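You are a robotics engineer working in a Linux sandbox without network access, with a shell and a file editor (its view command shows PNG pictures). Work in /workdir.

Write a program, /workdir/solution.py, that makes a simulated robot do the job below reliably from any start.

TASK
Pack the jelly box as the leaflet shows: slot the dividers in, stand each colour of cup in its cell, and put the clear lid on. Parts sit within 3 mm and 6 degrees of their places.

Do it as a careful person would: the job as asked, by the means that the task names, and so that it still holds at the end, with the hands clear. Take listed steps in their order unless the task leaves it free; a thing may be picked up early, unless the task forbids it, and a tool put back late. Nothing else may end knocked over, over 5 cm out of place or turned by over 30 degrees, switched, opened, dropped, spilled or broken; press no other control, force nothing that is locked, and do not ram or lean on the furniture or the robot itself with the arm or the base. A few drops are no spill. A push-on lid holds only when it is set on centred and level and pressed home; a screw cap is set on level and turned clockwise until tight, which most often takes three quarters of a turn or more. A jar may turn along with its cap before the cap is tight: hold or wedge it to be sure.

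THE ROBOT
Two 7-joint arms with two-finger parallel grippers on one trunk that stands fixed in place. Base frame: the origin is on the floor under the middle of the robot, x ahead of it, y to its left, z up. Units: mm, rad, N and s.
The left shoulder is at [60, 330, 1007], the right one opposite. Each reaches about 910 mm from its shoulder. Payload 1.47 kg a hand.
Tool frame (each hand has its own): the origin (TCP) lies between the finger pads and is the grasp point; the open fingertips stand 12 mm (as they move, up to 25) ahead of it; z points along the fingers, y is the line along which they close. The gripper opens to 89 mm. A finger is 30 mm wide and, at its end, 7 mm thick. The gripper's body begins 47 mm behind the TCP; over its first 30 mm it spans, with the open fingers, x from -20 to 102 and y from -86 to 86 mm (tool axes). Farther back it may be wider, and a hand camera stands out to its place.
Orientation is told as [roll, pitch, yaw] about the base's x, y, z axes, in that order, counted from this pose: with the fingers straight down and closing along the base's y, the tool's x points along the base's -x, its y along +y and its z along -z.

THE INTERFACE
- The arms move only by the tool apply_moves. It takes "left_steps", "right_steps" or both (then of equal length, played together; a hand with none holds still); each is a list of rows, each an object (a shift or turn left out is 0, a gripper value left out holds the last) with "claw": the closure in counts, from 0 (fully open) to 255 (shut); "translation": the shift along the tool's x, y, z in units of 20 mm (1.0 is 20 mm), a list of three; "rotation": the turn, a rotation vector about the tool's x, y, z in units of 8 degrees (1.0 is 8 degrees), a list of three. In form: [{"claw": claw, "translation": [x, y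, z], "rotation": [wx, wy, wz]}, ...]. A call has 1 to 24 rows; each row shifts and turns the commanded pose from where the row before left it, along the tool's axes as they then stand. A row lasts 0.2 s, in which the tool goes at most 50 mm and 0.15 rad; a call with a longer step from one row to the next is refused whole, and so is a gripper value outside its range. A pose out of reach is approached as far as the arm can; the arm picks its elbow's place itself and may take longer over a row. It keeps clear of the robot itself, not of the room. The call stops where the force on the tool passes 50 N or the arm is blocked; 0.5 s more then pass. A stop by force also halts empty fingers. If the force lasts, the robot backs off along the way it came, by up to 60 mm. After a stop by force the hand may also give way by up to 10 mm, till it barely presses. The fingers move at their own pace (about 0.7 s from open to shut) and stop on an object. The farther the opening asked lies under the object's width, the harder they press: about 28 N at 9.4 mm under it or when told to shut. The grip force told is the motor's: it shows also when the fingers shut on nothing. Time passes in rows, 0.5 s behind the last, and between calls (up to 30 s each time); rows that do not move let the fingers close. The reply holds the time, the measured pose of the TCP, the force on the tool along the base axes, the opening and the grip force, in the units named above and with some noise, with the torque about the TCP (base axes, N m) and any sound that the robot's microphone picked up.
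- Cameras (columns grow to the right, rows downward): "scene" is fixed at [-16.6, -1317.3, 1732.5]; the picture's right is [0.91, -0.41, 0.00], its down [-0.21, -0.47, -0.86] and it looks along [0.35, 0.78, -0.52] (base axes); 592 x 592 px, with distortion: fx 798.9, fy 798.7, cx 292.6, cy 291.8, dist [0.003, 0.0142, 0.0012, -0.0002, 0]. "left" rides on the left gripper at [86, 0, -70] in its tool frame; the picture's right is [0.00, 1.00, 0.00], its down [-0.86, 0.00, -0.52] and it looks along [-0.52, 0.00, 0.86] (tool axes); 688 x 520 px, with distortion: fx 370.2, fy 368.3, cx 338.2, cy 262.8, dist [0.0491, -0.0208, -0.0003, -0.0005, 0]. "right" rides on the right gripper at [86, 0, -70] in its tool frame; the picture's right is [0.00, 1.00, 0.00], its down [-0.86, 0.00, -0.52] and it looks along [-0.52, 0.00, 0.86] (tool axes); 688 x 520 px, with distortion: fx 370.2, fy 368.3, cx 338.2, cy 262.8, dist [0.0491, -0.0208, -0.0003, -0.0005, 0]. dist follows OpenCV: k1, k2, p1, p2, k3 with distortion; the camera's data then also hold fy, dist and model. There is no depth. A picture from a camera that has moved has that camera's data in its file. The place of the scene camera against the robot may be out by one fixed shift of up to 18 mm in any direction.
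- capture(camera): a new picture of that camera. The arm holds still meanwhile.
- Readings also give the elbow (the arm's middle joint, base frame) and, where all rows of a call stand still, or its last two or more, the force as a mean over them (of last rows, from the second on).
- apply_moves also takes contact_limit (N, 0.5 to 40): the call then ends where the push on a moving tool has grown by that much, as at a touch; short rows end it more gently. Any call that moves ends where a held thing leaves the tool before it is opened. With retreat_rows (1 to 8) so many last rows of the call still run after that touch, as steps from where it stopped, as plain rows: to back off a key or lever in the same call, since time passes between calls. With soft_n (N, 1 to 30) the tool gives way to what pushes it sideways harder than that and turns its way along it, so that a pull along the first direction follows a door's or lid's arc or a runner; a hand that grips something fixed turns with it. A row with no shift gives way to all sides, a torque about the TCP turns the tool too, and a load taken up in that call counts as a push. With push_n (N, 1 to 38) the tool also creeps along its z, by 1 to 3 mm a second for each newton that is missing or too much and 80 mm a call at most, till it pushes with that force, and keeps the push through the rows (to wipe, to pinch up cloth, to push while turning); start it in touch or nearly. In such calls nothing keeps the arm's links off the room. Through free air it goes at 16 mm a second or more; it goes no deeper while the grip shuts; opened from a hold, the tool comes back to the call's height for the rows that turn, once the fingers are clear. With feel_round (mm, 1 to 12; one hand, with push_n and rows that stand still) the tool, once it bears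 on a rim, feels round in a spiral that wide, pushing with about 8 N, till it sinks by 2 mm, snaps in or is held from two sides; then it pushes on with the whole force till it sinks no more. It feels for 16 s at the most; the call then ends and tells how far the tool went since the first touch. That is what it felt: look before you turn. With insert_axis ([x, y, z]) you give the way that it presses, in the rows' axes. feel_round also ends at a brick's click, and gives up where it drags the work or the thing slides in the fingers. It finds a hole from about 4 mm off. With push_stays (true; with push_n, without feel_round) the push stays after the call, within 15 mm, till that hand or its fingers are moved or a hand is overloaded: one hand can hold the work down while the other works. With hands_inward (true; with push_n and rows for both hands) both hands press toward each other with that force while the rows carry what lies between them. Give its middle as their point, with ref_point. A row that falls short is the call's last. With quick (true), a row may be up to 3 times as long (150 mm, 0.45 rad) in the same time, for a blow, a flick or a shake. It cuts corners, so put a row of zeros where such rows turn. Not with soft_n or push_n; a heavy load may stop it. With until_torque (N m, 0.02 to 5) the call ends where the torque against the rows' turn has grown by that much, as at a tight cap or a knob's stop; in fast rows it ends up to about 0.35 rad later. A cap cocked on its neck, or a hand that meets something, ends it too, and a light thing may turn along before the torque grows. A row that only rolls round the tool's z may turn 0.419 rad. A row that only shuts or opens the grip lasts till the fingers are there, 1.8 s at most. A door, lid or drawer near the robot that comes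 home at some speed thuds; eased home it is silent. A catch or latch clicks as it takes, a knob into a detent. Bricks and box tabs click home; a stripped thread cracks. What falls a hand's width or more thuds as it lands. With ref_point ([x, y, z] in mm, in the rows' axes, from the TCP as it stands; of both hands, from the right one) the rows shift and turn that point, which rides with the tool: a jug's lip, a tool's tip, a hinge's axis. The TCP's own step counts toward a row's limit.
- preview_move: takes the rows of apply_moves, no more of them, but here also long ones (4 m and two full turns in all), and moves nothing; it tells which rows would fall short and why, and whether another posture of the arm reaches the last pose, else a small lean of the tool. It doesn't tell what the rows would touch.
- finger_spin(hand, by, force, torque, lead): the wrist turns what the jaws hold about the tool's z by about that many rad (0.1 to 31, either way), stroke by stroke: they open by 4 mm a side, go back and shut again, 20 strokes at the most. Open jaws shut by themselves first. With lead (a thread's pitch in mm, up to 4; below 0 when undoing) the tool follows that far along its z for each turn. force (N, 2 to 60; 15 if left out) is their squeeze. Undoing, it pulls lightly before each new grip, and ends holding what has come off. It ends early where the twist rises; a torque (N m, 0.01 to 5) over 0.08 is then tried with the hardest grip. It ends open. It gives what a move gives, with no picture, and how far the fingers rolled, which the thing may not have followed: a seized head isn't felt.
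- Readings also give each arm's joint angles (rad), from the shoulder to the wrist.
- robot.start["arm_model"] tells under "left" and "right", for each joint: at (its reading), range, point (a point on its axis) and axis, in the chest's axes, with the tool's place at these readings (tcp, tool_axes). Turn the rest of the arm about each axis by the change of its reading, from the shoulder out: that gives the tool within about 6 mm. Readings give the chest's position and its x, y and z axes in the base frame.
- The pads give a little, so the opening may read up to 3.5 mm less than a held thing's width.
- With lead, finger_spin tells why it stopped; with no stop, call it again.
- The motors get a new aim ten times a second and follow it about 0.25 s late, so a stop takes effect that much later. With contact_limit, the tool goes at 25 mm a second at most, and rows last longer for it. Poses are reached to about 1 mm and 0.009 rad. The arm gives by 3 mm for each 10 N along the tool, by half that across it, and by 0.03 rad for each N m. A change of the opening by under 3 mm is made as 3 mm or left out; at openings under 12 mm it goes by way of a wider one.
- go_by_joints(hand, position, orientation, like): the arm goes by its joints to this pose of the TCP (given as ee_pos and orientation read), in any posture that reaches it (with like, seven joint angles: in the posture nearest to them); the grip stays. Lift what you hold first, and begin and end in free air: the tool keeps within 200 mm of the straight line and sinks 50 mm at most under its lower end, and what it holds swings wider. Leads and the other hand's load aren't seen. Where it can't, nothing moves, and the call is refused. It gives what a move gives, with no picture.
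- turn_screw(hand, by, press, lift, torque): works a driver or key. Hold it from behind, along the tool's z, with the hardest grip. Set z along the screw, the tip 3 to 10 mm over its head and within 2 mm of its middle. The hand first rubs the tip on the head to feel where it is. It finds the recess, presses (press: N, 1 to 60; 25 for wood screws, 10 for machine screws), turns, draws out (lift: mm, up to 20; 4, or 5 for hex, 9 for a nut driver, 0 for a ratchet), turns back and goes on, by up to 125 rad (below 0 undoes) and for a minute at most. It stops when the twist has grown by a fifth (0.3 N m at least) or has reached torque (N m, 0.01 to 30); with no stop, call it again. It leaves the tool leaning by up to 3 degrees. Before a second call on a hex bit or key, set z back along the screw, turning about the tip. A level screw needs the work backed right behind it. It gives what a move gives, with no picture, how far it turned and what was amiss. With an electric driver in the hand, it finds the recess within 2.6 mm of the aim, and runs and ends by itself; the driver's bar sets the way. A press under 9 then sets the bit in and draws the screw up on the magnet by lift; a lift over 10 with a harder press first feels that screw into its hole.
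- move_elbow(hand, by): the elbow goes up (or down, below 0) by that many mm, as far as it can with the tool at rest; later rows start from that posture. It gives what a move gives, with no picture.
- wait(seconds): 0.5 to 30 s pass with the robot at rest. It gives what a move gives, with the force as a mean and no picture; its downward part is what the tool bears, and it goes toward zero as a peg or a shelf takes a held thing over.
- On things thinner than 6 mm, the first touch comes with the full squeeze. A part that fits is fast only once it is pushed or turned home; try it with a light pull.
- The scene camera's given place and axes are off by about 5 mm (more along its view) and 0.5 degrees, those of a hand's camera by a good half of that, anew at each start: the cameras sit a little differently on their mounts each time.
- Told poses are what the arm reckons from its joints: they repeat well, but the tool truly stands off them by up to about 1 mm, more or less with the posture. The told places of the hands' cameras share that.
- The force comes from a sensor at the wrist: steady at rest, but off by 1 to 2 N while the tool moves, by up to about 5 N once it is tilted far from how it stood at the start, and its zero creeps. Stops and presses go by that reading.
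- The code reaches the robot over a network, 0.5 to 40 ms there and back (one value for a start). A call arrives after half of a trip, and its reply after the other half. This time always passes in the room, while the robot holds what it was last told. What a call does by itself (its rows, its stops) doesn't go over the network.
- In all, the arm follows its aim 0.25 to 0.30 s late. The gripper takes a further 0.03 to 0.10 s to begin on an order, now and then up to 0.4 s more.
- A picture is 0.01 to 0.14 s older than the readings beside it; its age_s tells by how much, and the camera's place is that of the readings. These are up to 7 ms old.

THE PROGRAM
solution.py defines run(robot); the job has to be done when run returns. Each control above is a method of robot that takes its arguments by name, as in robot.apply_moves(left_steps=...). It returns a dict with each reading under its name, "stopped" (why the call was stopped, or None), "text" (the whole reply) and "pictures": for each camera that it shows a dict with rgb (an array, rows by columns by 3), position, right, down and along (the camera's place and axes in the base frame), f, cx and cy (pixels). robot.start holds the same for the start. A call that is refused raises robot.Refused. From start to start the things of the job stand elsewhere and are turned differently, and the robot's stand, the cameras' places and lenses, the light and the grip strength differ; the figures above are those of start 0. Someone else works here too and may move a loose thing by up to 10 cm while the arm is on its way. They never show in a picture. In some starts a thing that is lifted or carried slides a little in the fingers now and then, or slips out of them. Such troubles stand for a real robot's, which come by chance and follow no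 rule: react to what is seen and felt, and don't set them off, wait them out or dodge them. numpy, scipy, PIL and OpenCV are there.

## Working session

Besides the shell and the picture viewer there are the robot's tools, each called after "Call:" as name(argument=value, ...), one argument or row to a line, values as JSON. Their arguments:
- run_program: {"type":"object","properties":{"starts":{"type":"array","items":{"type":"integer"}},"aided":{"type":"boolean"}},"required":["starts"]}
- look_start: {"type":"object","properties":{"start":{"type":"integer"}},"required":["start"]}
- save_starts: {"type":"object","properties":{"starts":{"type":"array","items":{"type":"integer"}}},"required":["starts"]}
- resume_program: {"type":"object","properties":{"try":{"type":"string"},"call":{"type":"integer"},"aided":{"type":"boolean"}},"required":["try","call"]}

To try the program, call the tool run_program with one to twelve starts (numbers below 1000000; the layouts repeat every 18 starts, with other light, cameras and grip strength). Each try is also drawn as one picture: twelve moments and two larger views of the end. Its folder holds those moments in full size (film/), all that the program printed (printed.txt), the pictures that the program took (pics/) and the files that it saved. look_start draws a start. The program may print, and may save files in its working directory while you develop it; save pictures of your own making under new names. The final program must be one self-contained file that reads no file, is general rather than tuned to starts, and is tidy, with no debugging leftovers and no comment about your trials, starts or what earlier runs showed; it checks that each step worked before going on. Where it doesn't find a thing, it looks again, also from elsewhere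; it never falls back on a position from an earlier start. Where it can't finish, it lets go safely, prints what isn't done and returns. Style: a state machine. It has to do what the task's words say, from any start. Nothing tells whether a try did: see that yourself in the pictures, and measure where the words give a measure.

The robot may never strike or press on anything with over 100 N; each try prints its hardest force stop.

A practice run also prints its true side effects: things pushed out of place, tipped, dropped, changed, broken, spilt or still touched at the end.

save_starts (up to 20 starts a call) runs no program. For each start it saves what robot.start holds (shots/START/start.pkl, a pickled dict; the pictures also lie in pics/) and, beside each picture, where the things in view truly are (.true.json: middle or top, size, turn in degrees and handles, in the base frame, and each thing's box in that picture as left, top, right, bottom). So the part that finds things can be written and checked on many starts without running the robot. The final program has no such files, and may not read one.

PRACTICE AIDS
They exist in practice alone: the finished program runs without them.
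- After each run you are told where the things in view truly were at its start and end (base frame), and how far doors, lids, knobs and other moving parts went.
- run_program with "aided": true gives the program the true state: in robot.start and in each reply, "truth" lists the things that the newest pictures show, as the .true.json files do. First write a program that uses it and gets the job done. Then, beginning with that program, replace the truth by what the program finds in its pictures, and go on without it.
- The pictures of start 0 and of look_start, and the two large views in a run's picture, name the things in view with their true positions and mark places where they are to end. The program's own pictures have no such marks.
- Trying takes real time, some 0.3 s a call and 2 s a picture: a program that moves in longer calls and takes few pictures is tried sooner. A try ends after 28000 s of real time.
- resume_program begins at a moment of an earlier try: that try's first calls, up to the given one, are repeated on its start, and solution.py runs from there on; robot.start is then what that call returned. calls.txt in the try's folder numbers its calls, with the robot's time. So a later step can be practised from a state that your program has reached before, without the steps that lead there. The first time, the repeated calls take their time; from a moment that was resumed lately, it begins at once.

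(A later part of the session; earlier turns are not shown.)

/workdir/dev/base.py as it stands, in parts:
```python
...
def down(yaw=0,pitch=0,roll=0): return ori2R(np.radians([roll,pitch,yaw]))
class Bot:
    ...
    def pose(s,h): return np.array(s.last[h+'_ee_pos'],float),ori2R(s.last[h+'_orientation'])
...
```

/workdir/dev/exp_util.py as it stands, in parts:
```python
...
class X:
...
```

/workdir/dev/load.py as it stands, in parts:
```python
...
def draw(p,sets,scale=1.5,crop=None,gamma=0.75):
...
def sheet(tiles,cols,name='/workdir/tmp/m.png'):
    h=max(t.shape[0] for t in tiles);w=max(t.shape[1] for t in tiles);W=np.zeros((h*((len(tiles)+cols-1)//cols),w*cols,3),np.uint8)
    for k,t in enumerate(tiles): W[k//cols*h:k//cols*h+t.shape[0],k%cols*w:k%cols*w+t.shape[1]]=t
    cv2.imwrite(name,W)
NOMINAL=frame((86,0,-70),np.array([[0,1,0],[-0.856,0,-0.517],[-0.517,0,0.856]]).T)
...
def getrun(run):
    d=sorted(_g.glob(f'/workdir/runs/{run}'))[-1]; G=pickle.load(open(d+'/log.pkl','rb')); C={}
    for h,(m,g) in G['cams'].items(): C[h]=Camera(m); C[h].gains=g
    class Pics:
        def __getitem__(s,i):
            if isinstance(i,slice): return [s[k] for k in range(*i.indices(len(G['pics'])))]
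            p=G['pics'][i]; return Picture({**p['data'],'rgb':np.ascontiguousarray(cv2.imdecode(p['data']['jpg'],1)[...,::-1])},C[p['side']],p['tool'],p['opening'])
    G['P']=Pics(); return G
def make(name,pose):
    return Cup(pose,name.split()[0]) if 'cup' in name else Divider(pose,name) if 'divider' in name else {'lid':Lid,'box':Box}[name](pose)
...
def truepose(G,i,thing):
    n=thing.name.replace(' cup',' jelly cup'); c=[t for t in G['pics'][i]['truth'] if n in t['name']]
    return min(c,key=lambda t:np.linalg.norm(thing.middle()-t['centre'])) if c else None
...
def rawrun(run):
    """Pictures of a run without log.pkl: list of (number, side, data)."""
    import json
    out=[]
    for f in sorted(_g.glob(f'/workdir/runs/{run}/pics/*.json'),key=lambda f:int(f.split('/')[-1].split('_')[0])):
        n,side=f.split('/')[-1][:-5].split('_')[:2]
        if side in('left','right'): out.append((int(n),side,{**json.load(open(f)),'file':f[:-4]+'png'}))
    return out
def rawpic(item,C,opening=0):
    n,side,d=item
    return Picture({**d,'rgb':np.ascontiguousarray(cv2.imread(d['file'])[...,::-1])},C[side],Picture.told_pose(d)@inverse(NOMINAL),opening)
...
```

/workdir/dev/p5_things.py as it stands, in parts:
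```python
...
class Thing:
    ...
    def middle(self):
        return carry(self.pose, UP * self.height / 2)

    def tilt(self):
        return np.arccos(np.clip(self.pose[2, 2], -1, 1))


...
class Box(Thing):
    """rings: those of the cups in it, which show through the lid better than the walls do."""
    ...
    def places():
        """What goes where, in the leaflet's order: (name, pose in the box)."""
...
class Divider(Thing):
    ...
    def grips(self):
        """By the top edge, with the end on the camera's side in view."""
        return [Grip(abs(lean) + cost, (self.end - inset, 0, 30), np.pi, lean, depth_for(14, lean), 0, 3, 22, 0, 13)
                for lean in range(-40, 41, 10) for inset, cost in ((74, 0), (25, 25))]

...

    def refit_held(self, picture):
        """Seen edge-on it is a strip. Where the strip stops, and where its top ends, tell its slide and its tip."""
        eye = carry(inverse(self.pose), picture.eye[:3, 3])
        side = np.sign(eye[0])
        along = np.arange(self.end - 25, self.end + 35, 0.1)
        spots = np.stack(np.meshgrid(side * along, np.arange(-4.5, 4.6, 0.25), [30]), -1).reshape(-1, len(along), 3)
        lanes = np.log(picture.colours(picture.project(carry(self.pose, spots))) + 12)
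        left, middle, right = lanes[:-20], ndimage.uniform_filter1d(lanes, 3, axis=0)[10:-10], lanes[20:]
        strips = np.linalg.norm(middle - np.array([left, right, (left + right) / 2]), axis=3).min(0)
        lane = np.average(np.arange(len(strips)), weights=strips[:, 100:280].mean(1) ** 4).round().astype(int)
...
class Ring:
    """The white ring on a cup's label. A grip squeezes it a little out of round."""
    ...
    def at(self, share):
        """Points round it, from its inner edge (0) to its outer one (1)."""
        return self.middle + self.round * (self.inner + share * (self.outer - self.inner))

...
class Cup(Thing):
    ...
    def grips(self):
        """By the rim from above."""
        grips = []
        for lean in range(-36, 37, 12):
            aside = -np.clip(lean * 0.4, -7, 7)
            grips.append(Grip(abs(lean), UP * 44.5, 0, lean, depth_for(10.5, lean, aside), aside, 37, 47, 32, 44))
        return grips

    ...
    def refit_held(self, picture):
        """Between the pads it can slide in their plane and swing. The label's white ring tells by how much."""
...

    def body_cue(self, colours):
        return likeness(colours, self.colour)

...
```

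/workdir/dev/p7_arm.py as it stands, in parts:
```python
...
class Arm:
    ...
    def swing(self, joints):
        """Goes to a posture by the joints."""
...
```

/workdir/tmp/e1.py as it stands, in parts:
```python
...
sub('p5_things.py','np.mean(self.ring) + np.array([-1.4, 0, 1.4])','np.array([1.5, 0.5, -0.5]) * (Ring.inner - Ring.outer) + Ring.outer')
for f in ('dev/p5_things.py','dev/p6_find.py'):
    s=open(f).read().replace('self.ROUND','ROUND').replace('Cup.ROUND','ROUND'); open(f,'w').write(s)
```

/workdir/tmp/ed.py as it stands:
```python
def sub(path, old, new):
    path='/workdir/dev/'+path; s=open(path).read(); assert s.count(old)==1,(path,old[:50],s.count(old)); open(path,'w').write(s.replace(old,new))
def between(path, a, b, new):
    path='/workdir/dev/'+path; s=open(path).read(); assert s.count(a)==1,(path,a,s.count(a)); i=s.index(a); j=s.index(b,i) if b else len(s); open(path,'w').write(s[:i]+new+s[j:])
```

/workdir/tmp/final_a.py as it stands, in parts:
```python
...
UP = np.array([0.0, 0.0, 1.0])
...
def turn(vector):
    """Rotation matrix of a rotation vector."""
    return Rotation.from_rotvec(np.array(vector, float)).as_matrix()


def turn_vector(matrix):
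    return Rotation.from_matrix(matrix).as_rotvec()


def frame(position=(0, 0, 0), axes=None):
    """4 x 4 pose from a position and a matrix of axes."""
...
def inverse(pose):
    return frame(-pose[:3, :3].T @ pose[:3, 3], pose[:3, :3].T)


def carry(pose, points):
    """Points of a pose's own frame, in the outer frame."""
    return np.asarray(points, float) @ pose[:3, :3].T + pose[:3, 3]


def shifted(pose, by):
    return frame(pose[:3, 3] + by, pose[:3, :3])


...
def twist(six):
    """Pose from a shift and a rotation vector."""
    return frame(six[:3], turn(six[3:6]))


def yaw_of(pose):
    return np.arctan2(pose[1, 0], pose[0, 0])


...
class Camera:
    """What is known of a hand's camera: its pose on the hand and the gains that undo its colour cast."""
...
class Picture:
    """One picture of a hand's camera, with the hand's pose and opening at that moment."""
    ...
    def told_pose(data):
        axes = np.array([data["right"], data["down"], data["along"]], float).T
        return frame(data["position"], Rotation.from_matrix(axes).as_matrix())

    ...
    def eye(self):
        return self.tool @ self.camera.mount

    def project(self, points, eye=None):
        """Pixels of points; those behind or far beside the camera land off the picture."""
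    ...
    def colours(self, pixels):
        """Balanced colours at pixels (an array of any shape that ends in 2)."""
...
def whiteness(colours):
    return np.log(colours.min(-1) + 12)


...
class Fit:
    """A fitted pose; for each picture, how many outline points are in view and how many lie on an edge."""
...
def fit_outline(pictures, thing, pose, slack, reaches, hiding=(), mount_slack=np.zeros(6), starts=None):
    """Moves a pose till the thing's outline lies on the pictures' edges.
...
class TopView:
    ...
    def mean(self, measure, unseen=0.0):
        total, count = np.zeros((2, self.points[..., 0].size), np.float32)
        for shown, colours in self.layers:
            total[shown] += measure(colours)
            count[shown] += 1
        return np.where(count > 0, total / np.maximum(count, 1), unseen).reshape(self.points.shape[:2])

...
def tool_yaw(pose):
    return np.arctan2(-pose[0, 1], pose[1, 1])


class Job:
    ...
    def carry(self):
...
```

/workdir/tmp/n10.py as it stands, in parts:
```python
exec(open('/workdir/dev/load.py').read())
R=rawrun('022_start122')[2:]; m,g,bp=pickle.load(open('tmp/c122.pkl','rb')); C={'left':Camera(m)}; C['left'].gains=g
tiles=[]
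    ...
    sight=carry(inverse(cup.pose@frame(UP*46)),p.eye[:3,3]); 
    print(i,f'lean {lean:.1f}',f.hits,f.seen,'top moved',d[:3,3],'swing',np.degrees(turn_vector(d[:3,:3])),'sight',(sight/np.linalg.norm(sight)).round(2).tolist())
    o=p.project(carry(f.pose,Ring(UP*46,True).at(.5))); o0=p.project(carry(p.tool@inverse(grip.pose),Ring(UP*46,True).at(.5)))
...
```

```bash
cd /workdir; cat > tmp/p1.py <<'EOF'
exec(open('/workdir/dev/load.py').read())
import inspect,re
src=open('dev/p5_things.py').read()
a=src.index('    def refit_held(self, picture):\n        """Between the pads'); b=src.index('    def body_cue')
code='class X(Cup):\n'+src[a:b].replace('        swung =','        self.raw=(seen[:3,3],np.degrees(swing[1]),sight[2],[f[0] for f in found])\n        swung =')
exec(code)
R=rawrun('022_start122')[2:]; m,g,bp=pickle.load(open('tmp/c122.pkl','rb'))
rng=np.random.default_rng(0)
for i,col in [(k,'orange') for k in (160,161,167,168,174,175,181,182,195,196)]+[(221,'green'),(222,'green')]:
    out=[]
    for k in range(7):
        C={'left':Camera(m@(twist(np.r_[rng.normal(0,.7,3),rng.normal(0,.005,3)]) if k else np.eye(4)))}; C['left'].gains=g
        p=rawpic(R[i],C,36.4); lean=np.degrees(np.arcsin(p.tool[2,0]))
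        if i in (160,167,174,181,195,221):
            grip=min(Cup(np.eye(4),col).grips(),key=lambda g:abs(np.degrees(np.arcsin(g.pose[2,0]))-lean))
        load=frame(rng.normal(0,.7,3)*[1,0,1]*(k>0))@inverse(grip.pose)
        cup=X(p.tool@load,col); f=cup.refit_held(p)
        out.append(round(cup.raw[1],1))
        if k==0: first=cup.raw
    print(i,f'lean {lean:.1f}',out,'sight',round(first[2],3),first[0].round(1),np.round(first[3],2).tolist())
EOF
python3 tmp/p1.py
```

```text
160 lean 12.1 [np.float64(-1.0), np.float64(6.0), np.float64(-8.8), np.float64(7.1), np.float64(0.1), np.float64(6.7), np.float64(6.2)] sight 0.826 [ 1.5  0.2 -1.9] [0.3700000047683716, 0.38999998569488525, 0.3499999940395355, 0.3199999928474426, 0.33000001311302185, 0.38999998569488525, 0.5, 0.47999998927116394, 0.8600000143051147, 0.949999988079071, 0.9300000071525574, 0.7900000214576721, 0.6299999952316284, 0.28999999165534973, 0.28999999165534973, 0.30000001192092896, 0.25, 0.1899999976158142, 0.17000000178813934, 0.10999999940395355, -0.029999999329447746]
161 lean 15.9 [np.float64(-1.0), np.float64(-0.5), np.float64(7.0), np.float64(-0.8), np.float64(7.3), np.float64(-0.7), np.float64(-1.1)] sight 0.826 [ 1.5  0.2 -1.9] [0.33000001311302185, 0.3199999928474426, 0.3400000035762787, 0.33000001311302185, 0.4300000071525574, 0.5, 0.4699999988079071, 0.6499999761581421, 0.9200000166893005, 0.9300000071525574, 0.8899999856948853, 0.7799999713897705, 0.6499999761581421, 0.3499999940395355, 0.30000001192092896, 0.3199999928474426, 0.23999999463558197, 0.1899999976158142, 0.18000000715255737, 0.15000000596046448, -0.029999999329447746]
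167 lean 12.0 [np.float64(-0.5), np.float64(6.1), np.float64(-6.6), np.float64(7.0), np.float64(-0.2), np.float64(-0.2), np.float64(-0.6)] sight 0.826 [ 1.5  0.2 -2.7] [0.3400000035762787, 0.3400000035762787, 0.33000001311302185, 0.3199999928474426, 0.3499999940395355, 0.4699999988079071, 0.49000000953674316, 0.5099999904632568, 0.8999999761581421, 0.9599999785423279, 0.9599999785423279, 0.8700000047683716, 0.6200000047683716, 0.3400000035762787, 0.3199999928474426, 0.3700000047683716, 0.27000001072883606, 0.18000000715255737, 0.09000000357627869, 0.07000000029802322, 0.05000000074505806]
168 lean 5.6 [np.float64(-0.6), np.float64(-0.0), np.float64(3.8), np.float64(-0.2), np.float64(-0.1), np.float64(-0.4), np.float64(20.0)] sight 0.826 [ 1.6  0.2 -2.7] [0.23000000417232513, 0.3100000023841858, 0.3100000023841858, 0.28999999165534973, 0.3499999940395355, 0.49000000953674316, 0.4699999988079071, 0.550000011920929, 0.9200000166893005, 0.9700000286102295, 0.9700000286102295, 0.8700000047683716, 0.6399999856948853, 0.3400000035762787, 0.3499999940395355, 0.4000000059604645, 0.3499999940395355, 0.2199999988079071, 0.07999999821186066, 0.07999999821186066, 0.09000000357627869]
174 lean 24.5 [np.float64(-2.3), np.float64(6.4), np.float64(10.1), np.float64(6.3), np.float64(-8.5), np.float64(-14.4), np.float64(-0.1)] sight 0.923 [ 1.6  0.2 -2.5] [0.6100000143051147, 0.6000000238418579, 0.550000011920929, 0.6100000143051147, 0.7699999809265137, 0.8399999737739563, 0.8100000023841858, 0.9100000262260437, 0.949999988079071, 0.949999988079071, 0.9399999976158142, 0.800000011920929, 0.6899999976158142, 0.6000000238418579, 0.3400000035762787, 0.30000001192092896, 0.3100000023841858, 0.33000001311302185, 0.23000000417232513, 0.27000001072883606, 0.12999999523162842]
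175 lean 35.4 [np.float64(-2.3), np.float64(-2.0), np.float64(-8.6), np.float64(-1.6), np.float64(-1.8), np.float64(-14.3), np.float64(-0.2)] sight 0.923 [ 1.6  0.2 -2.5] [0.7599999904632568, 0.6399999856948853, 0.6100000143051147, 0.7099999785423279, 0.8899999856948853, 0.8899999856948853, 0.8600000143051147, 0.9700000286102295, 1.0, 1.0, 1.0, 0.9399999976158142, 0.7900000214576721, 0.5699999928474426, 0.3700000047683716, 0.4000000059604645, 0.3199999928474426, 0.36000001430511475, 0.23000000417232513, 0.27000001072883606, 0.10999999940395355]
181 lean 12.2 [np.float64(-0.9), np.float64(-0.1), np.float64(6.8), np.float64(0.2), np.float64(6.6), np.float64(-8.2), np.float64(3.9)] sight 0.826 [ 2.3  0.2 -3.8] [0.36000001430511475, 0.3700000047683716, 0.3799999952316284, 0.3499999940395355, 0.3700000047683716, 0.5400000214576721, 0.47999998927116394, 0.5699999928474426, 0.9200000166893005, 0.9700000286102295, 0.9599999785423279, 0.8199999928474426, 0.5699999928474426, 0.3199999928474426, 0.3400000035762787, 0.28999999165534973, 0.25, 0.25, 0.10000000149011612, 0.05999999865889549, -0.019999999552965164]
182 lean 17.8 [np.float64(-0.9), np.float64(-6.3), np.float64(6.6), np.float64(-0.3), np.float64(-0.9), np.float64(-0.0), np.float64(-0.0)] sight 0.826 [ 2.3  0.3 -3.8] [0.2800000011920929, 0.27000001072883606, 0.30000001192092896, 0.4099999964237213, 0.4699999988079071, 0.5400000214576721, 0.5099999904632568, 0.7599999904632568, 0.9200000166893005, 0.9599999785423279, 0.9300000071525574, 0.800000011920929, 0.5799999833106995, 0.33000001311302185, 0.3499999940395355, 0.28999999165534973, 0.27000001072883606, 0.23999999463558197, 0.10000000149011612, 0.05999999865889549, 0.029999999329447746]
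195 lean 12.0 [np.float64(-0.7), np.float64(7.0), np.float64(-0.7), np.float64(6.4), np.float64(-0.6), np.float64(-4.6), np.float64(7.1)] sight 0.826 [ 2.1  0.3 -2.8] [0.3700000047683716, 0.3400000035762787, 0.3100000023841858, 0.33000001311302185, 0.33000001311302185, 0.4699999988079071, 0.4399999976158142, 0.5, 0.9100000262260437, 0.949999988079071, 0.9399999976158142, 0.7300000190734863, 0.5899999737739563, 0.3199999928474426, 0.27000001072883606, 0.28999999165534973, 0.25, 0.20000000298023224, 0.1899999976158142, 0.05999999865889549, -0.0]
196 lean 12.0 [np.float64(-0.7), np.float64(7.1), np.float64(-0.4), np.float64(-0.5), np.float64(-0.8), np.float64(-0.8), np.float64(-1.5)] sight 0.826 [ 2.1  0.3 -2.8] [0.27000001072883606, 0.30000001192092896, 0.2800000011920929, 0.3199999928474426, 0.3499999940395355, 0.47999998927116394, 0.4300000071525574, 0.5799999833106995, 0.9200000166893005, 0.9399999976158142, 0.9300000071525574, 0.7200000286102295, 0.6100000143051147, 0.28999999165534973, 0.2800000011920929, 0.28999999165534973, 0.23999999463558197, 0.1899999976158142, 0.1899999976158142, 0.07000000029802322, 0.009999999776482582]
221 lean 24.0 [np.float64(-1.1), np.float64(-1.1), np.float64(-0.6), np.float64(-0.9), np.float64(0.2), np.float64(-0.5), np.float64(11.5)] sight 0.923 [ 1.   0.3 -2.3] [0.6399999856948853, 0.5799999833106995, 0.5299999713897705, 0.6499999761581421, 0.8100000023841858, 0.8299999833106995, 0.8100000023841858, 0.8700000047683716, 0.9599999785423279, 0.9599999785423279, 0.9599999785423279, 0.8600000143051147, 0.7400000095367432, 0.6499999761581421, 0.38999998569488525, 0.3199999928474426, 0.38999998569488525, 0.38999998569488525, 0.3499999940395355, 0.2199999988079071, 0.25]
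222 lean 35.8 [np.float64(-1.1), np.float64(-0.8), np.float64(-0.6), np.float64(6.4), np.float64(-0.4), np.float64(-1.0), np.float64(11.5)] sight 0.923 [ 1.   0.3 -2.3] [0.6499999761581421, 0.5799999833106995, 0.5400000214576721, 0.6399999856948853, 0.8100000023841858, 0.8199999928474426, 0.800000011920929, 0.8700000047683716, 0.9599999785423279, 0.9599999785423279, 0.949999988079071, 0.8799999952316284, 0.7300000190734863, 0.6399999856948853, 0.3799999952316284, 0.28999999165534973, 0.38999998569488525, 0.38999998569488525, 0.3700000047683716, 0.23999999463558197, 0.25999999046325684]
```

```bash
cd /workdir; cat dev/trace.py; ls runs | tr '\n' ' '; cat tmp/ed.py; nproc; free -m
```

```text
import pickle, time, traceback
np.set_printoptions(precision=1, suppress=True, linewidth=200)
LOG = dict(pics=[], lines=[], truth=None, events=[], t=0)
def say(*a):
    LOG['lines'].append(f"{LOG['t']:.0f} " + ' '.join(f'{x:.2f}' if isinstance(x, (float, np.floating)) else str(x) for x in a))
def true_of(thing, pose):
    n = thing.name.replace(' cup', ' jelly cup').replace('box', 'box base')
    c = [t for t in LOG['truth'] or [] if n in t['name']]
    if not c: return ''
    m = carry(pose, UP * {'lid': 39, 'box': 15}.get(thing.name, thing.height / 2))
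    t = min(c, key=lambda t: np.linalg.norm(m - t['centre']))
    tilt = np.degrees(np.arccos(np.clip(pose[2, 2], -1, 1)))
    return f"err{m - t['centre']} tilt {tilt:.0f}/{t['tilt']}" + ('' if 'cup' in n else f" yaw{wrap(np.degrees(yaw_of(pose)) - t['yaw'], 180):.1f}")
def trace(kind, who, *a):
    if kind == 'read':
        LOG['t'] = who.reply.get('t', 0); LOG.setdefault('reads', []).append((LOG['t'], who.side, LOG.get('state'), who.asked, who.opening, who.squeeze, who.load and who.load.name, who.pose, who.wrench, who.stopped))
        if who.load is not None and (who.squeeze < 5 or not who.holds()): say('DIP', who.load.name, who.opening, who.squeeze)
    if kind == 'look':
        LOG['truth'] = a[0].get('truth'); d = dict(a[0]['pictures'][who.side]); rgb = d.pop('rgb')
        d['jpg'] = cv2.imencode('.jpg', np.asarray(rgb)[..., 2::-1], [cv2.IMWRITE_JPEG_QUALITY, 96, cv2.IMWRITE_JPEG_SAMPLING_FACTOR, cv2.IMWRITE_JPEG_SAMPLING_FACTOR_444])[1]
        LOG['pics'].append(dict(side=who.side, data=d, tool=who.pose, opening=who.opening, truth=LOG['truth'], state=LOG.get('state'), mount=who.camera.mount, joints=who.joints))
    if kind == 'state':
        LOG['state'] = a[0].__name__; LOG['job'] = who; say('==', LOG['state'], f"p{len(LOG['pics'])} cpu{time.process_time():.0f}")
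    if kind == 'world':
        say('world', ' '.join(f"{t.name[:3]}{true_of(t, t.pose)[3:].split(' tilt')[0] or t.middle()}" for t in who.room.things))
        LOG['events'].append(dict(kind='world', n=len(LOG['pics']), heights=who.room.clutter.heights.astype(np.float32), box=who.room.box.pose, board=who.room.board.pose, things=[(t.name, t.pose) for t in who.room.things]))
    if kind in ('fit', 'held'):
        thing, fit = a; d = inverse(thing.pose) @ fit.pose
        say(kind, thing.name, f"p{len(LOG['pics']) - 1}", fit.hits, fit.seen, 'moved', carry(d, UP * thing.height / 2) - UP * thing.height / 2, np.degrees(turn_vector(d[:3, :3])), true_of(thing, fit.pose))
        LOG['events'].append(dict(kind=kind, n=len(LOG['pics']), k=len(fit.seen), name=thing.name, before=thing.pose, after=fit.pose, box=who.room.box.pose, things=[(t.name, t.pose) for t in who.room.things if t is not thing]))
_run = run
def run(robot):
    try: _run(robot)
    except Exception: print(traceback.format_exc()[-900:]); say(traceback.format_exc())
    finally:
        job = LOG.pop('job'); LOG['cams'] = {a.side: (a.camera.mount, a.camera.gains) for a in job.arms}; LOG['complaints'] = job.complaints
        LOG['start'] = {k: v for k, v in robot.start.items() if k != 'pictures'}
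        open('log.txt', 'w').write('\n'.join(LOG['lines'])); pickle.dump(LOG, open('log.pkl', 'wb'))
002_start3 003_start0 004_start0 005_start0 006_start12 006_start14 006_start16 006_start2 006_start3 006_start7 007_start0 008_start0 008_start2 009_start0 010_start0 010_start2 011_start12 011_start14 011_start3 011_start5 011_start7 011_start9 012_start19 012_start22 012_start24 012_start26 012_start28 012_start31 012_start33 012_start35 013_start1 013_start14 013_start4 013_start6 013_start7 013_start8 014_start19 014_start22 015_start22 015_start24 015_start28 016_start22 016_start24 017_start10 017_start11 017_start13 017_start15 017_start16 017_start17 017_start4 017_start5 018_start108 018_start109 018_start110 018_start111 018_start112 018_start113 019_start113 019_start39 019_start44 020_start39 020_start44 021_start113 021_start44 022_start114 022_start115 022_start116 022_start117 022_start118 022_start119 022_start120 022_start121 022_start122 022_start123 def sub(path, old, new):
    path='/workdir/dev/'+path; s=open(path).read(); assert s.count(old)==1,(path,old[:50],s.count(old)); open(path,'w').write(s.replace(old,new))
def between(path, a, b, new):
    path='/workdir/dev/'+path; s=open(path).read(); assert s.count(a)==1,(path,a,s.count(a)); i=s.index(a); j=s.index(b,i) if b else len(s); open(path,'w').write(s[:i]+new+s[j:])
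2
               total        used        free      shared  buff/cache   available
Mem:            3984         324        3511          13         386        3660
Swap:              0           0           0
```

```bash
cd /workdir; cp dev/p5_things.py tmp/p5_before_swing.py; python3 - <<'EOF'
exec(open('/workdir/tmp/ed.py').read())
between('p5_things.py', '        across, along = np.reshape(np.meshgrid(np.arange(-14, 14.1, 0.5)', '    def body_cue', '''        steps = np.meshgrid(np.arange(-14, 14.1, 0.5), np.arange(-2, 2.1, 0.5), np.arange(-12, 13, 2))
        slides = np.reshape(steps, (3, -1)).T @ [np.cross([0, 1, 0], sight), [0, 1, 0], sight]
        ring, found = Ring(np.zeros(3), True), []
        for swing in np.radians([0, -6, 6, -12, 12, -18, 18, -24, 24] if sight[2] < 0.95 else [0]):
            axes = turn([0, swing, 0])
            circles = [carry(top, ring.at(share)[::2] @ axes.T + slides[:, None]) for share in (-0.5, 0.5, 1.5)]
            inside, on, outside = [whiteness(picture.colours(picture.project(circle))) for circle in circles]
            scores = np.tanh((on - np.maximum(inside, outside)) / 0.2).mean(1)
            found.append((scores.max() - 0.2 * (swing != 0), swing != 0, top @ frame(slides[scores.argmax()], axes)))
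            if found[0][0] > 0.8:
                break
        self.raw = [f[0] for f in found]  # DEV
        _, swung, start = max(found, key=lambda option: option[0])
        fit = fit_outline([picture], ring, start, (2, 1, 2, 0, 3 * swung, 0), (2, 2))
        # Its distance shows only roughly, and as a rule it slides straight down.
        seen = inverse(top) @ fit.pose
        fit.pose = top @ shifted(seen, -np.clip(seen[0, 3] / sight[0], -4, 4) * sight) @ frame(-UP * self.height)
        return fit

''')
EOF
cat > tmp/p2.py <<'EOF'
exec(open('/workdir/dev/load.py').read())
R=rawrun('022_start122')[2:]; m,g,bp=pickle.load(open('tmp/c122.pkl','rb'))
rng=np.random.default_rng(0); t0=time.time()
for i,col in [(k,'orange') for k in (160,161,167,168,174,175,181,182,195,196)]+[(221,'green'),(222,'green')]:
    out=[]
    for k in range(7):
        C={'left':Camera(m@(twist(np.r_[rng.normal(0,.7,3),rng.normal(0,.005,3)]) if k else np.eye(4)))}; C['left'].gains=g
        p=rawpic(R[i],C,36.4); lean=np.degrees(np.arcsin(p.tool[2,0]))
        if i in (160,167,174,181,195,221):
            grip=min(Cup(np.eye(4),col).grips(),key=lambda g:abs(np.degrees(np.arcsin(g.pose[2,0]))-lean))
        load=frame(rng.normal(0,.7,3)*[1,0,1]*(k>0))@inverse(grip.pose)
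        cup=Cup(p.tool@load,col); f=cup.refit_held(p); d=inverse(cup.pose)@f.pose
        out.append(f'{np.degrees(turn_vector(d[:3,:3])[1]):.0f}/{cup.raw[0]:.2f}/{f.share:.2f}')
    print(i,f'lean {lean:.1f}',out)
print(time.time()-t0)
EOF
python3 tmp/p2.py
cat > tmp/p3.py <<'EOF'
import sys
exec(open('/workdir/dev/load.py').read())
rows=[]
for run in sys.argv[1:]:
    G=getrun(run)
    for e in G['events']:
        if e['kind']=='held' and 'cup' in e['name']:
            p=G['P'][e['n']-1]; cup=make(e['name'],e['before']); f=cup.refit_held(p)
            new=Cup(f.pose,cup.colour); old=Cup(e['after'],cup.colour)
            t=truepose(G,e['n']-1,new) if G['pics'][e['n']-1]['truth'] else None
            if t is None: continue
            en,eo=new.middle()-t['centre'],old.middle()-t['centre']
            sw=np.degrees(turn_vector((inverse(cup.pose)@f.pose)[:3,:3])[1])
            rows.append((np.hypot(*en[:2]),np.hypot(*eo[:2]),en[2],eo[2]))
            if rows[-1][0]>1.5 or rows[-1][1]>1.5 or abs(sw)>1 or t['tilt']>4 or f.share<.6:
                print(run,e['n'],e['name'],'new',en,'old',eo,f'tilt new {np.degrees(new.tilt()):.0f} old {np.degrees(old.tilt()):.0f} true {t["tilt"]} swing {sw:.0f} share {f.share:.2f}',np.round(getattr(cup,"raw",[]),2).tolist())
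rows=np.array(rows); np.set_printoptions(precision=2); print(len(rows),np.percentile(np.abs(rows),[50,90,99,100],axis=0))
EOF
python3 tmp/p3.py 017_start{10,11,13,15,16,17,4,5} 020_start39 021_start113 013_start14 013_start7
```

```text
160 lean 12.1 ['-0/0.96/1.00', '-0/0.97/0.99', '-0/0.96/1.00', '-0/0.96/0.98', '-0/0.96/1.00', '-0/0.96/0.99', '-0/0.96/0.97']
161 lean 15.9 ['-0/0.94/1.00', '-0/0.94/1.00', '-0/0.95/1.00', '-0/0.95/1.00', '-0/0.91/0.99', '-0/0.93/1.00', '-0/0.92/1.00']
167 lean 12.0 ['0/0.96/1.00', '0/0.96/1.00', '0/0.97/1.00', '0/0.96/0.99', '0/0.97/1.00', '0/0.96/1.00', '0/0.96/1.00']
168 lean 5.6 ['-0/0.98/1.00', '-0/0.97/1.00', '-0/0.98/1.00', '-0/0.97/1.00', '-0/0.97/1.00', '-0/0.97/1.00', '-0/0.28/0.56']
174 lean 24.5 ['-0/0.95/1.00', '-0/0.95/1.00', '-0/0.95/1.00', '-0/0.95/1.00', '-0/0.95/1.00', '-0/0.96/1.00', '-0/0.95/1.00']
175 lean 35.4 ['0/1.00/1.00', '0/1.00/1.00', '0/1.00/1.00', '0/1.00/1.00', '0/1.00/1.00', '0/1.00/1.00', '0/1.00/1.00']
181 lean 12.2 ['0/0.99/1.00', '0/0.99/1.00', '0/0.99/1.00', '0/0.99/1.00', '0/0.99/1.00', '0/0.99/1.00', '0/0.99/1.00']
182 lean 17.8 ['-0/0.97/1.00', '-0/0.97/1.00', '-0/0.97/1.00', '-0/0.97/1.00', '-0/0.97/1.00', '-0/0.97/1.00', '-0/0.98/1.00']
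195 lean 12.0 ['0/0.97/1.00', '0/0.98/1.00', '0/0.97/1.00', '0/0.97/1.00', '0/0.97/1.00', '0/0.97/1.00', '0/0.97/1.00']
196 lean 12.0 ['0/0.98/1.00', '0/0.98/1.00', '0/0.98/1.00', '0/0.98/1.00', '0/0.97/1.00', '0/0.97/1.00', '0/0.98/1.00']
221 lean 24.0 ['-0/0.97/1.00', '-0/0.96/1.00', '-0/0.96/1.00', '-0/0.96/1.00', '-0/0.96/1.00', '-0/0.97/1.00', '-0/0.97/0.99']
222 lean 35.8 ['-0/0.96/1.00', '-0/0.96/1.00', '-0/0.97/1.00', '-0/0.97/1.00', '-0/0.96/1.00', '-0/0.96/1.00', '-0/0.95/1.00']
10.712185144424438
017_start10 153 green cup new [-1.8  2.9 -4.1] old [-1.5  2.5 -3.7] tilt new 0 old 0 true 1 swing 0 share 0.99 [0.91]
017_start10 154 green cup new [-1.8  2.3 -3.4] old [-1.8  2.3 -3.4] tilt new 0 old 0 true 1 swing 0 share 1.00 [0.93]
017_start10 161 green cup new [ 0.1  0.1 -2.5] old [-4.8 -3.4 -5. ] tilt new 0 old 15 true 0 swing -0 share 1.00 [0.93]
017_start10 162 green cup new [-2.8 -2.8 -6. ] old [ 0.4 -0.4 -6. ] tilt new 0 old 11 true 15 swing 0 share 0.83 [0.7]
017_start10 163 green cup new [-1.3 -0.7 -5.5] old [-4.4 -2.9 -5.5] tilt new 0 old 11 true 4 swing 0 share 1.00 [0.97]
017_start10 164 green cup new [-3.1 -2.7 -6.6] old [ 0.1 -0.4 -6.4] tilt new 0 old 11 true 14 swing -0 share 0.83 [0.69]
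017_start11 126 green cup new [-0.7  1.6  0.9] old [-0.7  1.6  0.9] tilt new 0 old 0 true 1 swing 0 share 1.00 [0.96]
017_start13 95 purple cup new [1.1 1.  0.8] old [1.1 1.  0.7] tilt new 0 old 0 true 1 swing -0 share 1.00 [0.96]
017_start13 96 purple cup new [ 1.2  0.9 -0. ] old [ 1.2  0.9 -0. ] tilt new 0 old 0 true 0 swing 0 share 1.00 [0.97]
017_start13 102 green cup new [1.4 1.4 0.1] old [1.4 1.4 0.1] tilt new 0 old 0 true 1 swing -0 share 1.00 [0.96]
017_start13 110 orange cup new [1.2 1.8 0.1] old [1.2 1.8 0.1] tilt new 0 old 0 true 0 swing -0 share 1.00 [0.96]
017_start13 111 orange cup new [1.8 1.6 0.2] old [1.8 1.6 0.2] tilt new 1 old 1 true 1 swing -0 share 1.00 [0.96]
017_start13 124 orange cup new [1.4 0.7 0.4] old [1.4 0.7 0.4] tilt new 0 old 0 true 0 swing 0 share 1.00 [0.99]
017_start13 125 orange cup new [ 2.1  1.3 -0.1] old [ 2.1  1.3 -0.1] tilt new 0 old 0 true 0 swing -0 share 1.00 [1.0]
017_start13 132 purple cup new [1.4 0.7 0.2] old [1.4 0.7 0.2] tilt new 0 old 0 true 0 swing 0 share 1.00 [0.95]
017_start13 141 green cup new [2.  0.2 0.8] old [2.  0.2 0.8] tilt new 0 old 0 true 0 swing -0 share 1.00 [0.95]
017_start13 142 green cup new [1.1 1.  0.9] old [1.1 1.  0.9] tilt new 0 old 0 true 0 swing 0 share 0.99 [0.95]
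017_start13 151 red cup new [2.5 0.5 1.1] old [2.5 0.5 1.2] tilt new 0 old 0 true 1 swing 0 share 1.00 [0.97]
017_start13 152 red cup new [1.8 0.9 0.2] old [1.8 0.9 0.2] tilt new 0 old 0 true 0 swing -0 share 1.00 [0.98]
017_start13 160 green cup new [ 1.9  1.  -0.3] old [ 1.9  1.  -0.3] tilt new 0 old 0 true 1 swing -0 share 1.00 [0.99]
017_start13 161 green cup new [2.2 1.  0.5] old [2.2 1.  0.5] tilt new 0 old 0 true 1 swing -0 share 1.00 [0.99]
017_start17 123 red cup new [-1.7  0.3 -1.3] old [-1.7  0.3 -1.3] tilt new 0 old 0 true 1 swing 0 share 1.00 [0.97]
017_start5 77 green cup new [-1.2 -1.3  1. ] old [-1.2 -1.3  0.9] tilt new 0 old 0 true 0 swing 0 share 1.00 [0.93]
017_start5 78 green cup new [-1.4 -1.7  1. ] old [-1.4 -1.2  0.6] tilt new 0 old 0 true 0 swing 0 share 1.00 [0.92]
017_start5 85 orange cup new [-1.5 -1.6  1.1] old [-1.5 -1.6  1.1] tilt new 0 old 0 true 0 swing -0 share 0.99 [0.92]
017_start5 91 red cup new [-0.8 -1.7  0.8] old [-0.8 -1.7  0.8] tilt new 0 old 0 true 0 swing 0 share 0.99 [0.94]
017_start5 92 red cup new [-1.4 -1.4  1.2] old [-1.4 -1.4  1.2] tilt new 0 old 0 true 0 swing 0 share 0.99 [0.93]
017_start5 98 red cup new [-1.2 -2.3  1.6] old [-1.2 -2.3  1.5] tilt new 0 old 0 true 0 swing -0 share 1.00 [0.91]
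017_start5 99 red cup new [-1.5 -1.7  1.6] old [-1.6 -1.7  1.4] tilt new 0 old 0 true 0 swing -0 share 1.00 [0.92]
017_start5 105 green cup new [-1.5 -2.   1.2] old [-1.5 -2.1  1.1] tilt new 0 old 0 true 0 swing 0 share 1.00 [0.88]
017_start5 106 green cup new [-1.6 -2.   0.4] old [-1.7 -2.   0.3] tilt new 0 old 0 true 0 swing 0 share 1.00 [0.89]
017_start5 137 purple cup new [-0.9 -1.4  1.2] old [-0.9 -1.4  1.2] tilt new 0 old 0 true 0 swing 0 share 1.00 [0.91]
017_start5 138 purple cup new [-0.8 -2.2  0.8] old [-0.8 -2.2  0.8] tilt new 0 old 0 true 0 swing 0 share 0.99 [0.93]
017_start5 147 orange cup new [-1.4 -1.9  0.7] old [-1.4 -1.9  0.7] tilt new 0 old 0 true 1 swing -0 share 0.99 [0.97]
017_start5 148 orange cup new [-1.3 -1.6  0.1] old [-1.3 -1.6  0.1] tilt new 0 old 0 true 1 swing 0 share 1.00 [0.97]
013_start14 129 green cup new [-1.4 -1.3 -1.4] old [ -0.8 -11.2  -2.4] tilt new 0 old 26 true 2 swing 0 share 0.64 [0.57, 0.26, 0.38, 0.14, 0.39, 0.03, 0.38, -0.01, 0.39]
013_start14 130 green cup new [-1.  -9.  -5.8] old [-1.  -1.4 -6.6] tilt new 0 old 21 true 24 swing 0 share 0.54 [0.74]
013_start14 131 green cup new [-0.5 -3.  -5.3] old [-0.5 -3.  -5.2] tilt new 0 old 0 true 4 swing -0 share 0.73 [0.64]
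013_start7 126 purple cup new [-0.2  0.4 -0.9] old [-0.2  0.4 -0.9] tilt new 84 old 84 true 84 swing 0 share 0.00 []
013_start7 127 purple cup new [ 0.4  0.3 -1.7] old [ 0.4  0.3 -1.7] tilt new 84 old 84 true 84 swing 0 share 0.00 []
214 [[ 0.74  0.72  0.51  0.51]
 [ 2.03  1.98  1.27  1.28]
 [ 3.88  4.99  5.74  5.9 ]
 [ 9.08 11.18  6.62  6.65]]
```

```bash
cd /workdir; python3 - <<'EOF'
exec(open('/workdir/tmp/ed.py').read())
sub('p5_things.py','np.arange(-2, 2.1, 0.5), np.arange(-12, 13, 2))','np.arange(-3, 3.1, 0.5), np.arange(-12, 13, 2))')
sub('p5_things.py','''        _, swung, start = max(found, key=lambda option: option[0])
''','''        score, swung, start = max(found, key=lambda option: option[0])
        if score < 0.4:
            return Fit(self.pose, [0], [0])
''')
EOF
ls runs/022_start122; head -c 1500 runs/022_start122/calls.txt; echo; cat runs/022_start122/printed.txt; cat runs/022_start122/pics/$(ls runs/022_start122/pics | grep json | sed -n 100p); sed -n 128,232p dev/p6_find.py
```

```text
calls.txt
film
film.png
pics
printed.txt
solution.py
1 1.6 s go_by_joints
2 3.0 s go_by_joints
3 4.4 s apply_moves
4 6.0 s go_by_joints
5 6.7 s apply_moves
6 6.7 s capture
7 7.8 s apply_moves
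8 8.5 s apply_moves
9 8.5 s capture
10 10.1 s go_by_joints
11 10.8 s apply_moves
12 10.8 s capture
13 11.8 s apply_moves
14 12.6 s apply_moves
15 12.6 s capture
16 14.1 s go_by_joints
17 15.4 s go_by_joints
18 16.2 s apply_moves
19 16.2 s capture
20 17.2 s apply_moves
21 17.9 s apply_moves
22 18.0 s capture
23 20.3 s go_by_joints
24 21.9 s apply_moves
25 21.9 s capture
26 22.9 s apply_moves
27 23.6 s apply_moves
28 23.6 s capture
29 25.2 s go_by_joints
30 26.0 s apply_moves
31 26.0 s capture
32 27.0 s apply_moves
33 27.8 s apply_moves
34 27.8 s capture
35 29.9 s go_by_joints
36 31.1 s go_by_joints
37 31.8 s apply_moves
38 31.8 s capture
39 32.8 s apply_moves
40 33.6 s apply_moves
41 33.6 s capture
42 35.1 s go_by_joints
43 36.4 s go_by_joints
44 37.8 s apply_moves
45 40.0 s go_by_joints
46 41.4 s go_by_joints
47 43.0 s apply_moves
48 43.0 s capture
49 44.0 s apply_moves
50 44.8 s apply_moves
51 44.8 s capture
52 46.0 s go_by_joints
53 47.3 s go_by_joints
54 48.1 s apply_moves
55 48.1 s capture
56 49.1 s apply_moves
57 49.9 s apply_moves
58 49.9 s capture
59 51.4 s go_by_joints
60 52.2 s apply_moves
61 52.2 s capture
62 53.2 s apply_moves
63 54.0 s apply_moves
64 54.0 s capture
65 56.9 s go_by_joints
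66 59.7 s go_by_joints
67 62.6 s go_by_joints
68 63.3 s apply_moves
69 63.4 s capture
70 64.3 s apply_moves
71 65.1 s apply_moves
72 65.1 s ca
setback: the box's floor is not where it seemed to be
setback: the green cup can't be set down as it is held
setback: the short divider is not where it was
setback: the short divider is not where it was
setback: the short divider is not where it was
setback: the short divider is not where it was
Not done: short divider, orange cup, red cup, green cup, purple cup, lid
{"position": [381.7, 134.1, 1186.1], "right": [-0.0026, 1.0, 0.0006], "down": [0.5547, 0.0009, 0.832], "along": [0.832, 0.0025, -0.5547], "f": 370.2, "cx": 338.2, "cy": 262.8, "fy": 368.3, "dist": [0.0491, -0.0208, -0.0003, -0.0005, 0], "model": "radial", "age_s": 0.047}    return [Lid(fit.pose)] if fit.share > 0.35 else []


def find_dividers(pictures, room, wanted):
    """Adds the dividers to the room's things, for the wanted places (name, pose): those in the holder, then the others."""
    missing = [name for name, _ in wanted if name in Divider.LENGTHS]
    for divider in dividers_in_holder(pictures, room.holder, list(missing)):
        room.things.append(divider)
        missing.remove(divider.name)
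    for name, pose in wanted:
        if name in missing:
            fit = fit_outline(pictures, Divider(pose, name), pose, (1, 1, 1, 0, 0, 1), (3, 2), room.covers(room.box))
            say('in place', name[:1], fit.share)  # DEV
            if fit.share > 0.5:
                room.things.append(Divider(fit.pose, name))
                missing.remove(name)
    for name in missing:
        room.things += find_dropped_divider(pictures, room, name)


def dividers_in_holder(pictures, holder, names):
    """Thin white lines, the long one broken by its notches."""
    foot = holder.pose[2, 3] + 5
    view = TopView(pictures, foot + Divider.height, holder.pose[:2, 3] + [[-150], [150]], 1.5)
    lines = white_lines(view.mean(whiteness)) * holder.holds(view.points)
    patterns = {"long divider": [(1, dashes((5, 46), (55, 99))), (-0.9, dashes((104, 108)))],
                "short divider": [(1, dashes((0, 48))), (-1.0, dashes((53, 60)))]}
    while names:
        found = []
        for name in sorted(set(names)):
            flanks = [(-0.3, patterns[name][0][1] + [0, side, 0]) for side in (-6, 6)]
            for score, x, y, yaw in view.matches(lines, patterns[name] + flanks)[:2]:
                divider = Divider(flat(x, y, foot, yaw), name)
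                fit = fit_outline(pictures, divider, divider.pose, (4, 2, 2, 0, 0, 2), (4, 3))
                found.append((score * fit.share, Divider(fit.pose, name)))
        score, divider = max(found, key=lambda pair: pair[0])
        say(divider.name[:3], [round(float(s), 2) for s, d in found])  # DEV
        if score < 0.6:
            return
        names.remove(divider.name)
        lines[divider.distance(view.points - UP) < 3] = 0
        yield divider


def white_spaces(pictures, points, known):
    """How much each point looks like a thin white line, and how pale, in the pictures that show it clear of known things."""
    blocks = [(middle, half + 2) for thing in known for middle, half in placed(thing.pose, thing.blocks)]
    sums = 0.0
    for picture in pictures:
        colours, clear = picture.smooth * picture.camera.gains, 1.0 - (picture.fingers | picture.mask(blocks))
        line = white_lines(whiteness(colours)) * ramp(blueness(colours), 0.05, -0.03)
        image = np.float32(np.dstack([line * clear, pallor(colours) * clear, clear]))
        sums = sums + cv2.remap(image, np.float32(picture.project(points)).reshape(len(points), -1, 2), None, cv2.INTER_LINEAR)
    return (sums[..., :2] / (sums[..., 2:] + 1.5)).reshape(-1, 2).T.reshape(2, *points.shape[:-1])


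def breed(space, seeds, parts, sway):
    """Breeds random poses till a pattern fits a space best. Gives score and pose; all lengths count in cells.

    parts: (weight, xs, ys, zs) of the pattern's lattices. sway: how freely it turns about each of its axes."""
    chance = np.random.default_rng(0)
    lattices = [np.stack(np.meshgrid(*spans), -1).reshape(-1, 3) for _, *spans in parts]
    weights = np.concatenate([np.full(len(lattice), part[0] / len(lattice)) for part, lattice in zip(parts, lattices)])
    poses = np.c_[chance.choice(seeds, 8000), chance.uniform(-1, 1, (8000, 3)) * [1.6 * (sway[0] > 0), 0.25, 1.6]]
    for spread in np.geomspace(3, 0.15, 16):
        spots = Rotation.from_euler("xyz", poses[:, 3:]).as_matrix() @ np.vstack(lattices).T + poses[:, :3, None]
        scores = ndimage.map_coordinates(space, spots.transpose(1, 0, 2), order=1, mode="nearest") @ weights
        best = poses[np.argsort(-scores)[:80]]
        jolts = chance.normal(0, spread, (1500, 6)) * (chance.random((1500, 6)) < 0.5) * np.r_[1, 1, 1, sway]
        poses = np.vstack([best, chance.choice(best, 1500) + jolts])
    return scores.max(), frame(best[0, :3], Rotation.from_euler("xyz", best[0, 3:]).as_matrix())


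def find_dropped_divider(pictures, room, name):
    """A divider anywhere on the board: on edge it shows as a white line in the air, lying down as a pale strip."""
    board, step = room.board, 3.0
    corner = board.pose @ frame(-np.r_[board.half + 30, 6])
    cells = np.moveaxis(np.indices((*((board.half + 30) * 2 / step).astype(int), 30)), 0, -1)
    points = carry(corner, cells * step)
    lines, strips = white_spaces(pictures, points, [thing for thing in room.things if isinstance(thing, Divider)])
    lines[points[..., 2] < board.top() + 20] = 0
    boxed = room.box.near(points, 0)
    lines[boxed] *= room.box.distance(points[boxed]) > 4.5
    room.spaces = lines, strips, corner  # DEV
    end, found = Divider.LENGTHS[name] / 2 / step, []
    along, ends = np.linspace(1 - end, end - 1, 14), [-end - 1.5, end + 1.5]
    line = [(1, along, [0], [5]), (-0.6, along, [-2, 2], [5]), (-0.6, ends, [0], [5])]
    strip = [(1, along, [0], [-4, -1, 1, 4]), (-0.4, along, [0], [-6.3, 6.3]), (-0.4, along, [-2, 2], [-4, 4]),
             (-0.4, ends, [0], [-3, 0, 3])]
    for fallen, space, parts in ((False, lines, line), (True, strips, strip)):
        seeds = cells[(space > 0.5) & (board.inset(points) > 0)] - [0, 0, 5 * (not fallen)]
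        if len(seeds):
            score, pose = breed(space, seeds, parts, (fallen / 4, 1 / end, 1 / end))
            divider = Divider(corner @ frame(pose[:3, 3] * step, pose[:3, :3]) @ frame(-UP * 15), name)
            if divider.tilt() > np.pi / 2:
                divider.pose = divider.pose @ divider.OVERTURN
            if divider.fallen():
                fit = divider.fit_fallen(pictures, divider.pose, (5, 4, 3), room.covers())
            else:
                fit = fit_outline(pictures, divider, divider.pose, (3, 3, 3, 0, 2, 2), (5, 4, 3), room.covers())
            say('dropped', name[:1], fallen, score, fit.share)  # DEV
            found.append((score * fit.share, Divider(fit.pose, name)))
    return [divider for score, divider in sorted(found, key=lambda pair: pair[0])[-1:] if score > 0.2]
```

```bash
cd /workdir; cat > tmp/p4.py <<'EOF'
exec(open('/workdir/dev/load.py').read())
R=rawrun('022_start122')[2:]; m,g,bp=pickle.load(open('tmp/c122.pkl','rb'))
print(len(R))
for i in list(range(219,238))+list(range(259,273))+list(range(293,302))+list(range(len(R)-4,len(R))):
    t=Picture.told_pose(R[i][2])@inverse(NOMINAL); print(i,R[i][1],carry(inverse(bp),t[:3,3]),np.degrees(tool_yaw(t)-yaw_of(bp)).round(),np.degrees(np.arcsin(t[2,0])).round())
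EOF
python3 tmp/p4.py
```

```text
324
219 left [-107.1  232.6  143.6] 164.0 -0.0
220 left [-83.6 226.8 126.4] -196.0 24.0
221 left [ 23.4 -23.8 132.9] 149.0 24.0
222 left [ 21.3 -23.2 106.2] 150.0 36.0
223 left [  2.5  13.  142.4] 91.0 7.0
224 left [-20.3 -10.9 141.6] -180.0 10.0
225 left [-11.1 -15.  140.6] -181.0 10.0
226 left [ 13.    8.1 141.6] 90.0 7.0
227 left [ 28.  -28.1 131.8] -195.0 36.0
228 left [ 20.3 -21.9 131.9] 135.0 36.0
229 left [-32.   46.  188.3] 91.0 7.0
230 left [ -9.6  23.3 194.4] 0.0 -10.0
231 left [ 56.8   5.2 145.3] -2.0 -20.0
232 left [ 36.5  27.  131.8] 90.0 12.0
233 left [ 74.5 -23.  132.2] 135.0 24.0
234 left [  6.9  10.5 131.1] -170.0 9.0
235 left [ 25.8  37.7 131.2] 100.0 8.0
236 left [ 52.3 -18.2 111.7] -79.0 -20.0
237 left [-365.9  104.5  390.6] -16.0 0.0
259 right [-488.9 -327.9  391.8] -16.0 -0.0
260 right [-475.4 -279.6  391.7] -16.0 -0.0
261 left [  6.2   0.4 133.5] -173.0 9.0
262 left [ 26.8  27.2 134.3] 98.0 8.0
263 left [  7.2   1.8 132.1] -170.0 8.0
264 left [ 26.1  28.9 132.1] 100.0 8.0
265 left [ 47.9  59.7 141.5] 101.0 8.0
266 left [ 29.8  32.5 141.6] -169.0 9.0
267 left [ 74.9  25.9 131.2] 134.0 24.0
268 left [  7.6   1.6 131.4] -170.0 9.0
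269 left [ 25.4  28.6 131.8] 101.0 8.0
270 left [ 53.  -23.3 111.2] -79.0 -30.0
271 left [-328.2  166.6  350.5] -16.0 -0.0
272 left [-314.4  215.   350.5] -16.0 -0.0
293 right [-450.3 -265.4  351.9] -16.0 -0.0
294 right [-437.  -218.5  352. ] -16.0 -0.0
295 left [  4.3  65.3 173.6] 75.0 3.0
296 left [ 19.6  37.3 178.9] -16.0 -11.0
297 left [  1.2   9.3 144.1] -164.0 8.0
298 left [ 16.7  37.8 143.2] 106.0 9.0
299 left [-260.7  220.1  350.4] -16.0 0.0
300 left [-246.9  268.4  350.8] -16.0 0.0
301 left [-77.9 168.3 350.1] -16.0 -0.0
320 right [-369.8 -165.2  352.1] -16.0 -0.0
321 left [  7.1   7.6 133.2] -172.0 9.0
322 left [ 26.2  33.9 132.8] 99.0 8.0
323 left [ 52.4 -17.  112.2] -79.0 -23.0
```

```bash
cd /workdir; cat > tmp/p4.py <<'EOF'
exec(open('/workdir/dev/load.py').read())
R=rawrun('022_start122')[2:]; m,g,bp=pickle.load(open('tmp/c122.pkl','rb')); C={'left':Camera(m),'right':Camera(NOMINAL)}; C['left'].gains=g
for i in [229,230,231,232,234,235,261,262,263,264,265,266,268,269,295,296,297,298,321,322]:
    t=Picture.told_pose(R[i][2])@inverse(NOMINAL); print(i,carry(inverse(bp)@t,np.array([24,0,120.])),np.degrees(tool_yaw(t)-yaw_of(bp)).round())
tiles=[]
for i in (234,235,236,268,269,270,321,322,323):
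    p=rawpic(R[i],C,22); d=Divider(bp@Box.places()[3][1],'short divider')
    c=p.project(d.middle()[None])[0].astype(int); a=draw(p,[],1.7,(max(c[0]-150,0),max(c[1]-130,0),c[0]+150,c[1]+110),1); cv2.putText(a,str(i),(5,20),0,.7,(0,0,255),2); tiles.append(a)
sheet(tiles,3)
EOF
python3 tmp/p4.py
```

```text
229 [-12.3   7.3  73.9] 91.0
230 [-12.6   7.9  73. ] 0.0
231 [ 74.8 -22.9  27.6] -2.0
232 [ 75.4 -23.5  27.4] 90.0
234 [50.7  0.9 17.3] -170.0
235 [50.1  0.4 17.2] 100.0
261 [ 50.1 -10.3  19.8] -173.0
262 [ 50.  -10.6  20.2] 98.0
263 [51.1 -7.9 18.3] -170.0
264 [50.5 -8.5 18.2] 100.0
265 [73.4 23.3 27.4] 101.0
266 [74.4 24.4 27.9] -169.0
268 [51.9 -7.5 17.6] -170.0
269 [50.3 -8.4 17.8] 101.0
295 [18.8 28.7 57.7] 75.0
296 [17.5 29.5 56.8] -16.0
297 [44.8  2.3 29.9] -164.0
298 [44.   1.3 29.6] 106.0
321 [51.2 -2.2 19.4] -172.0
322 [50.  -3.9 18.9] 99.0
```

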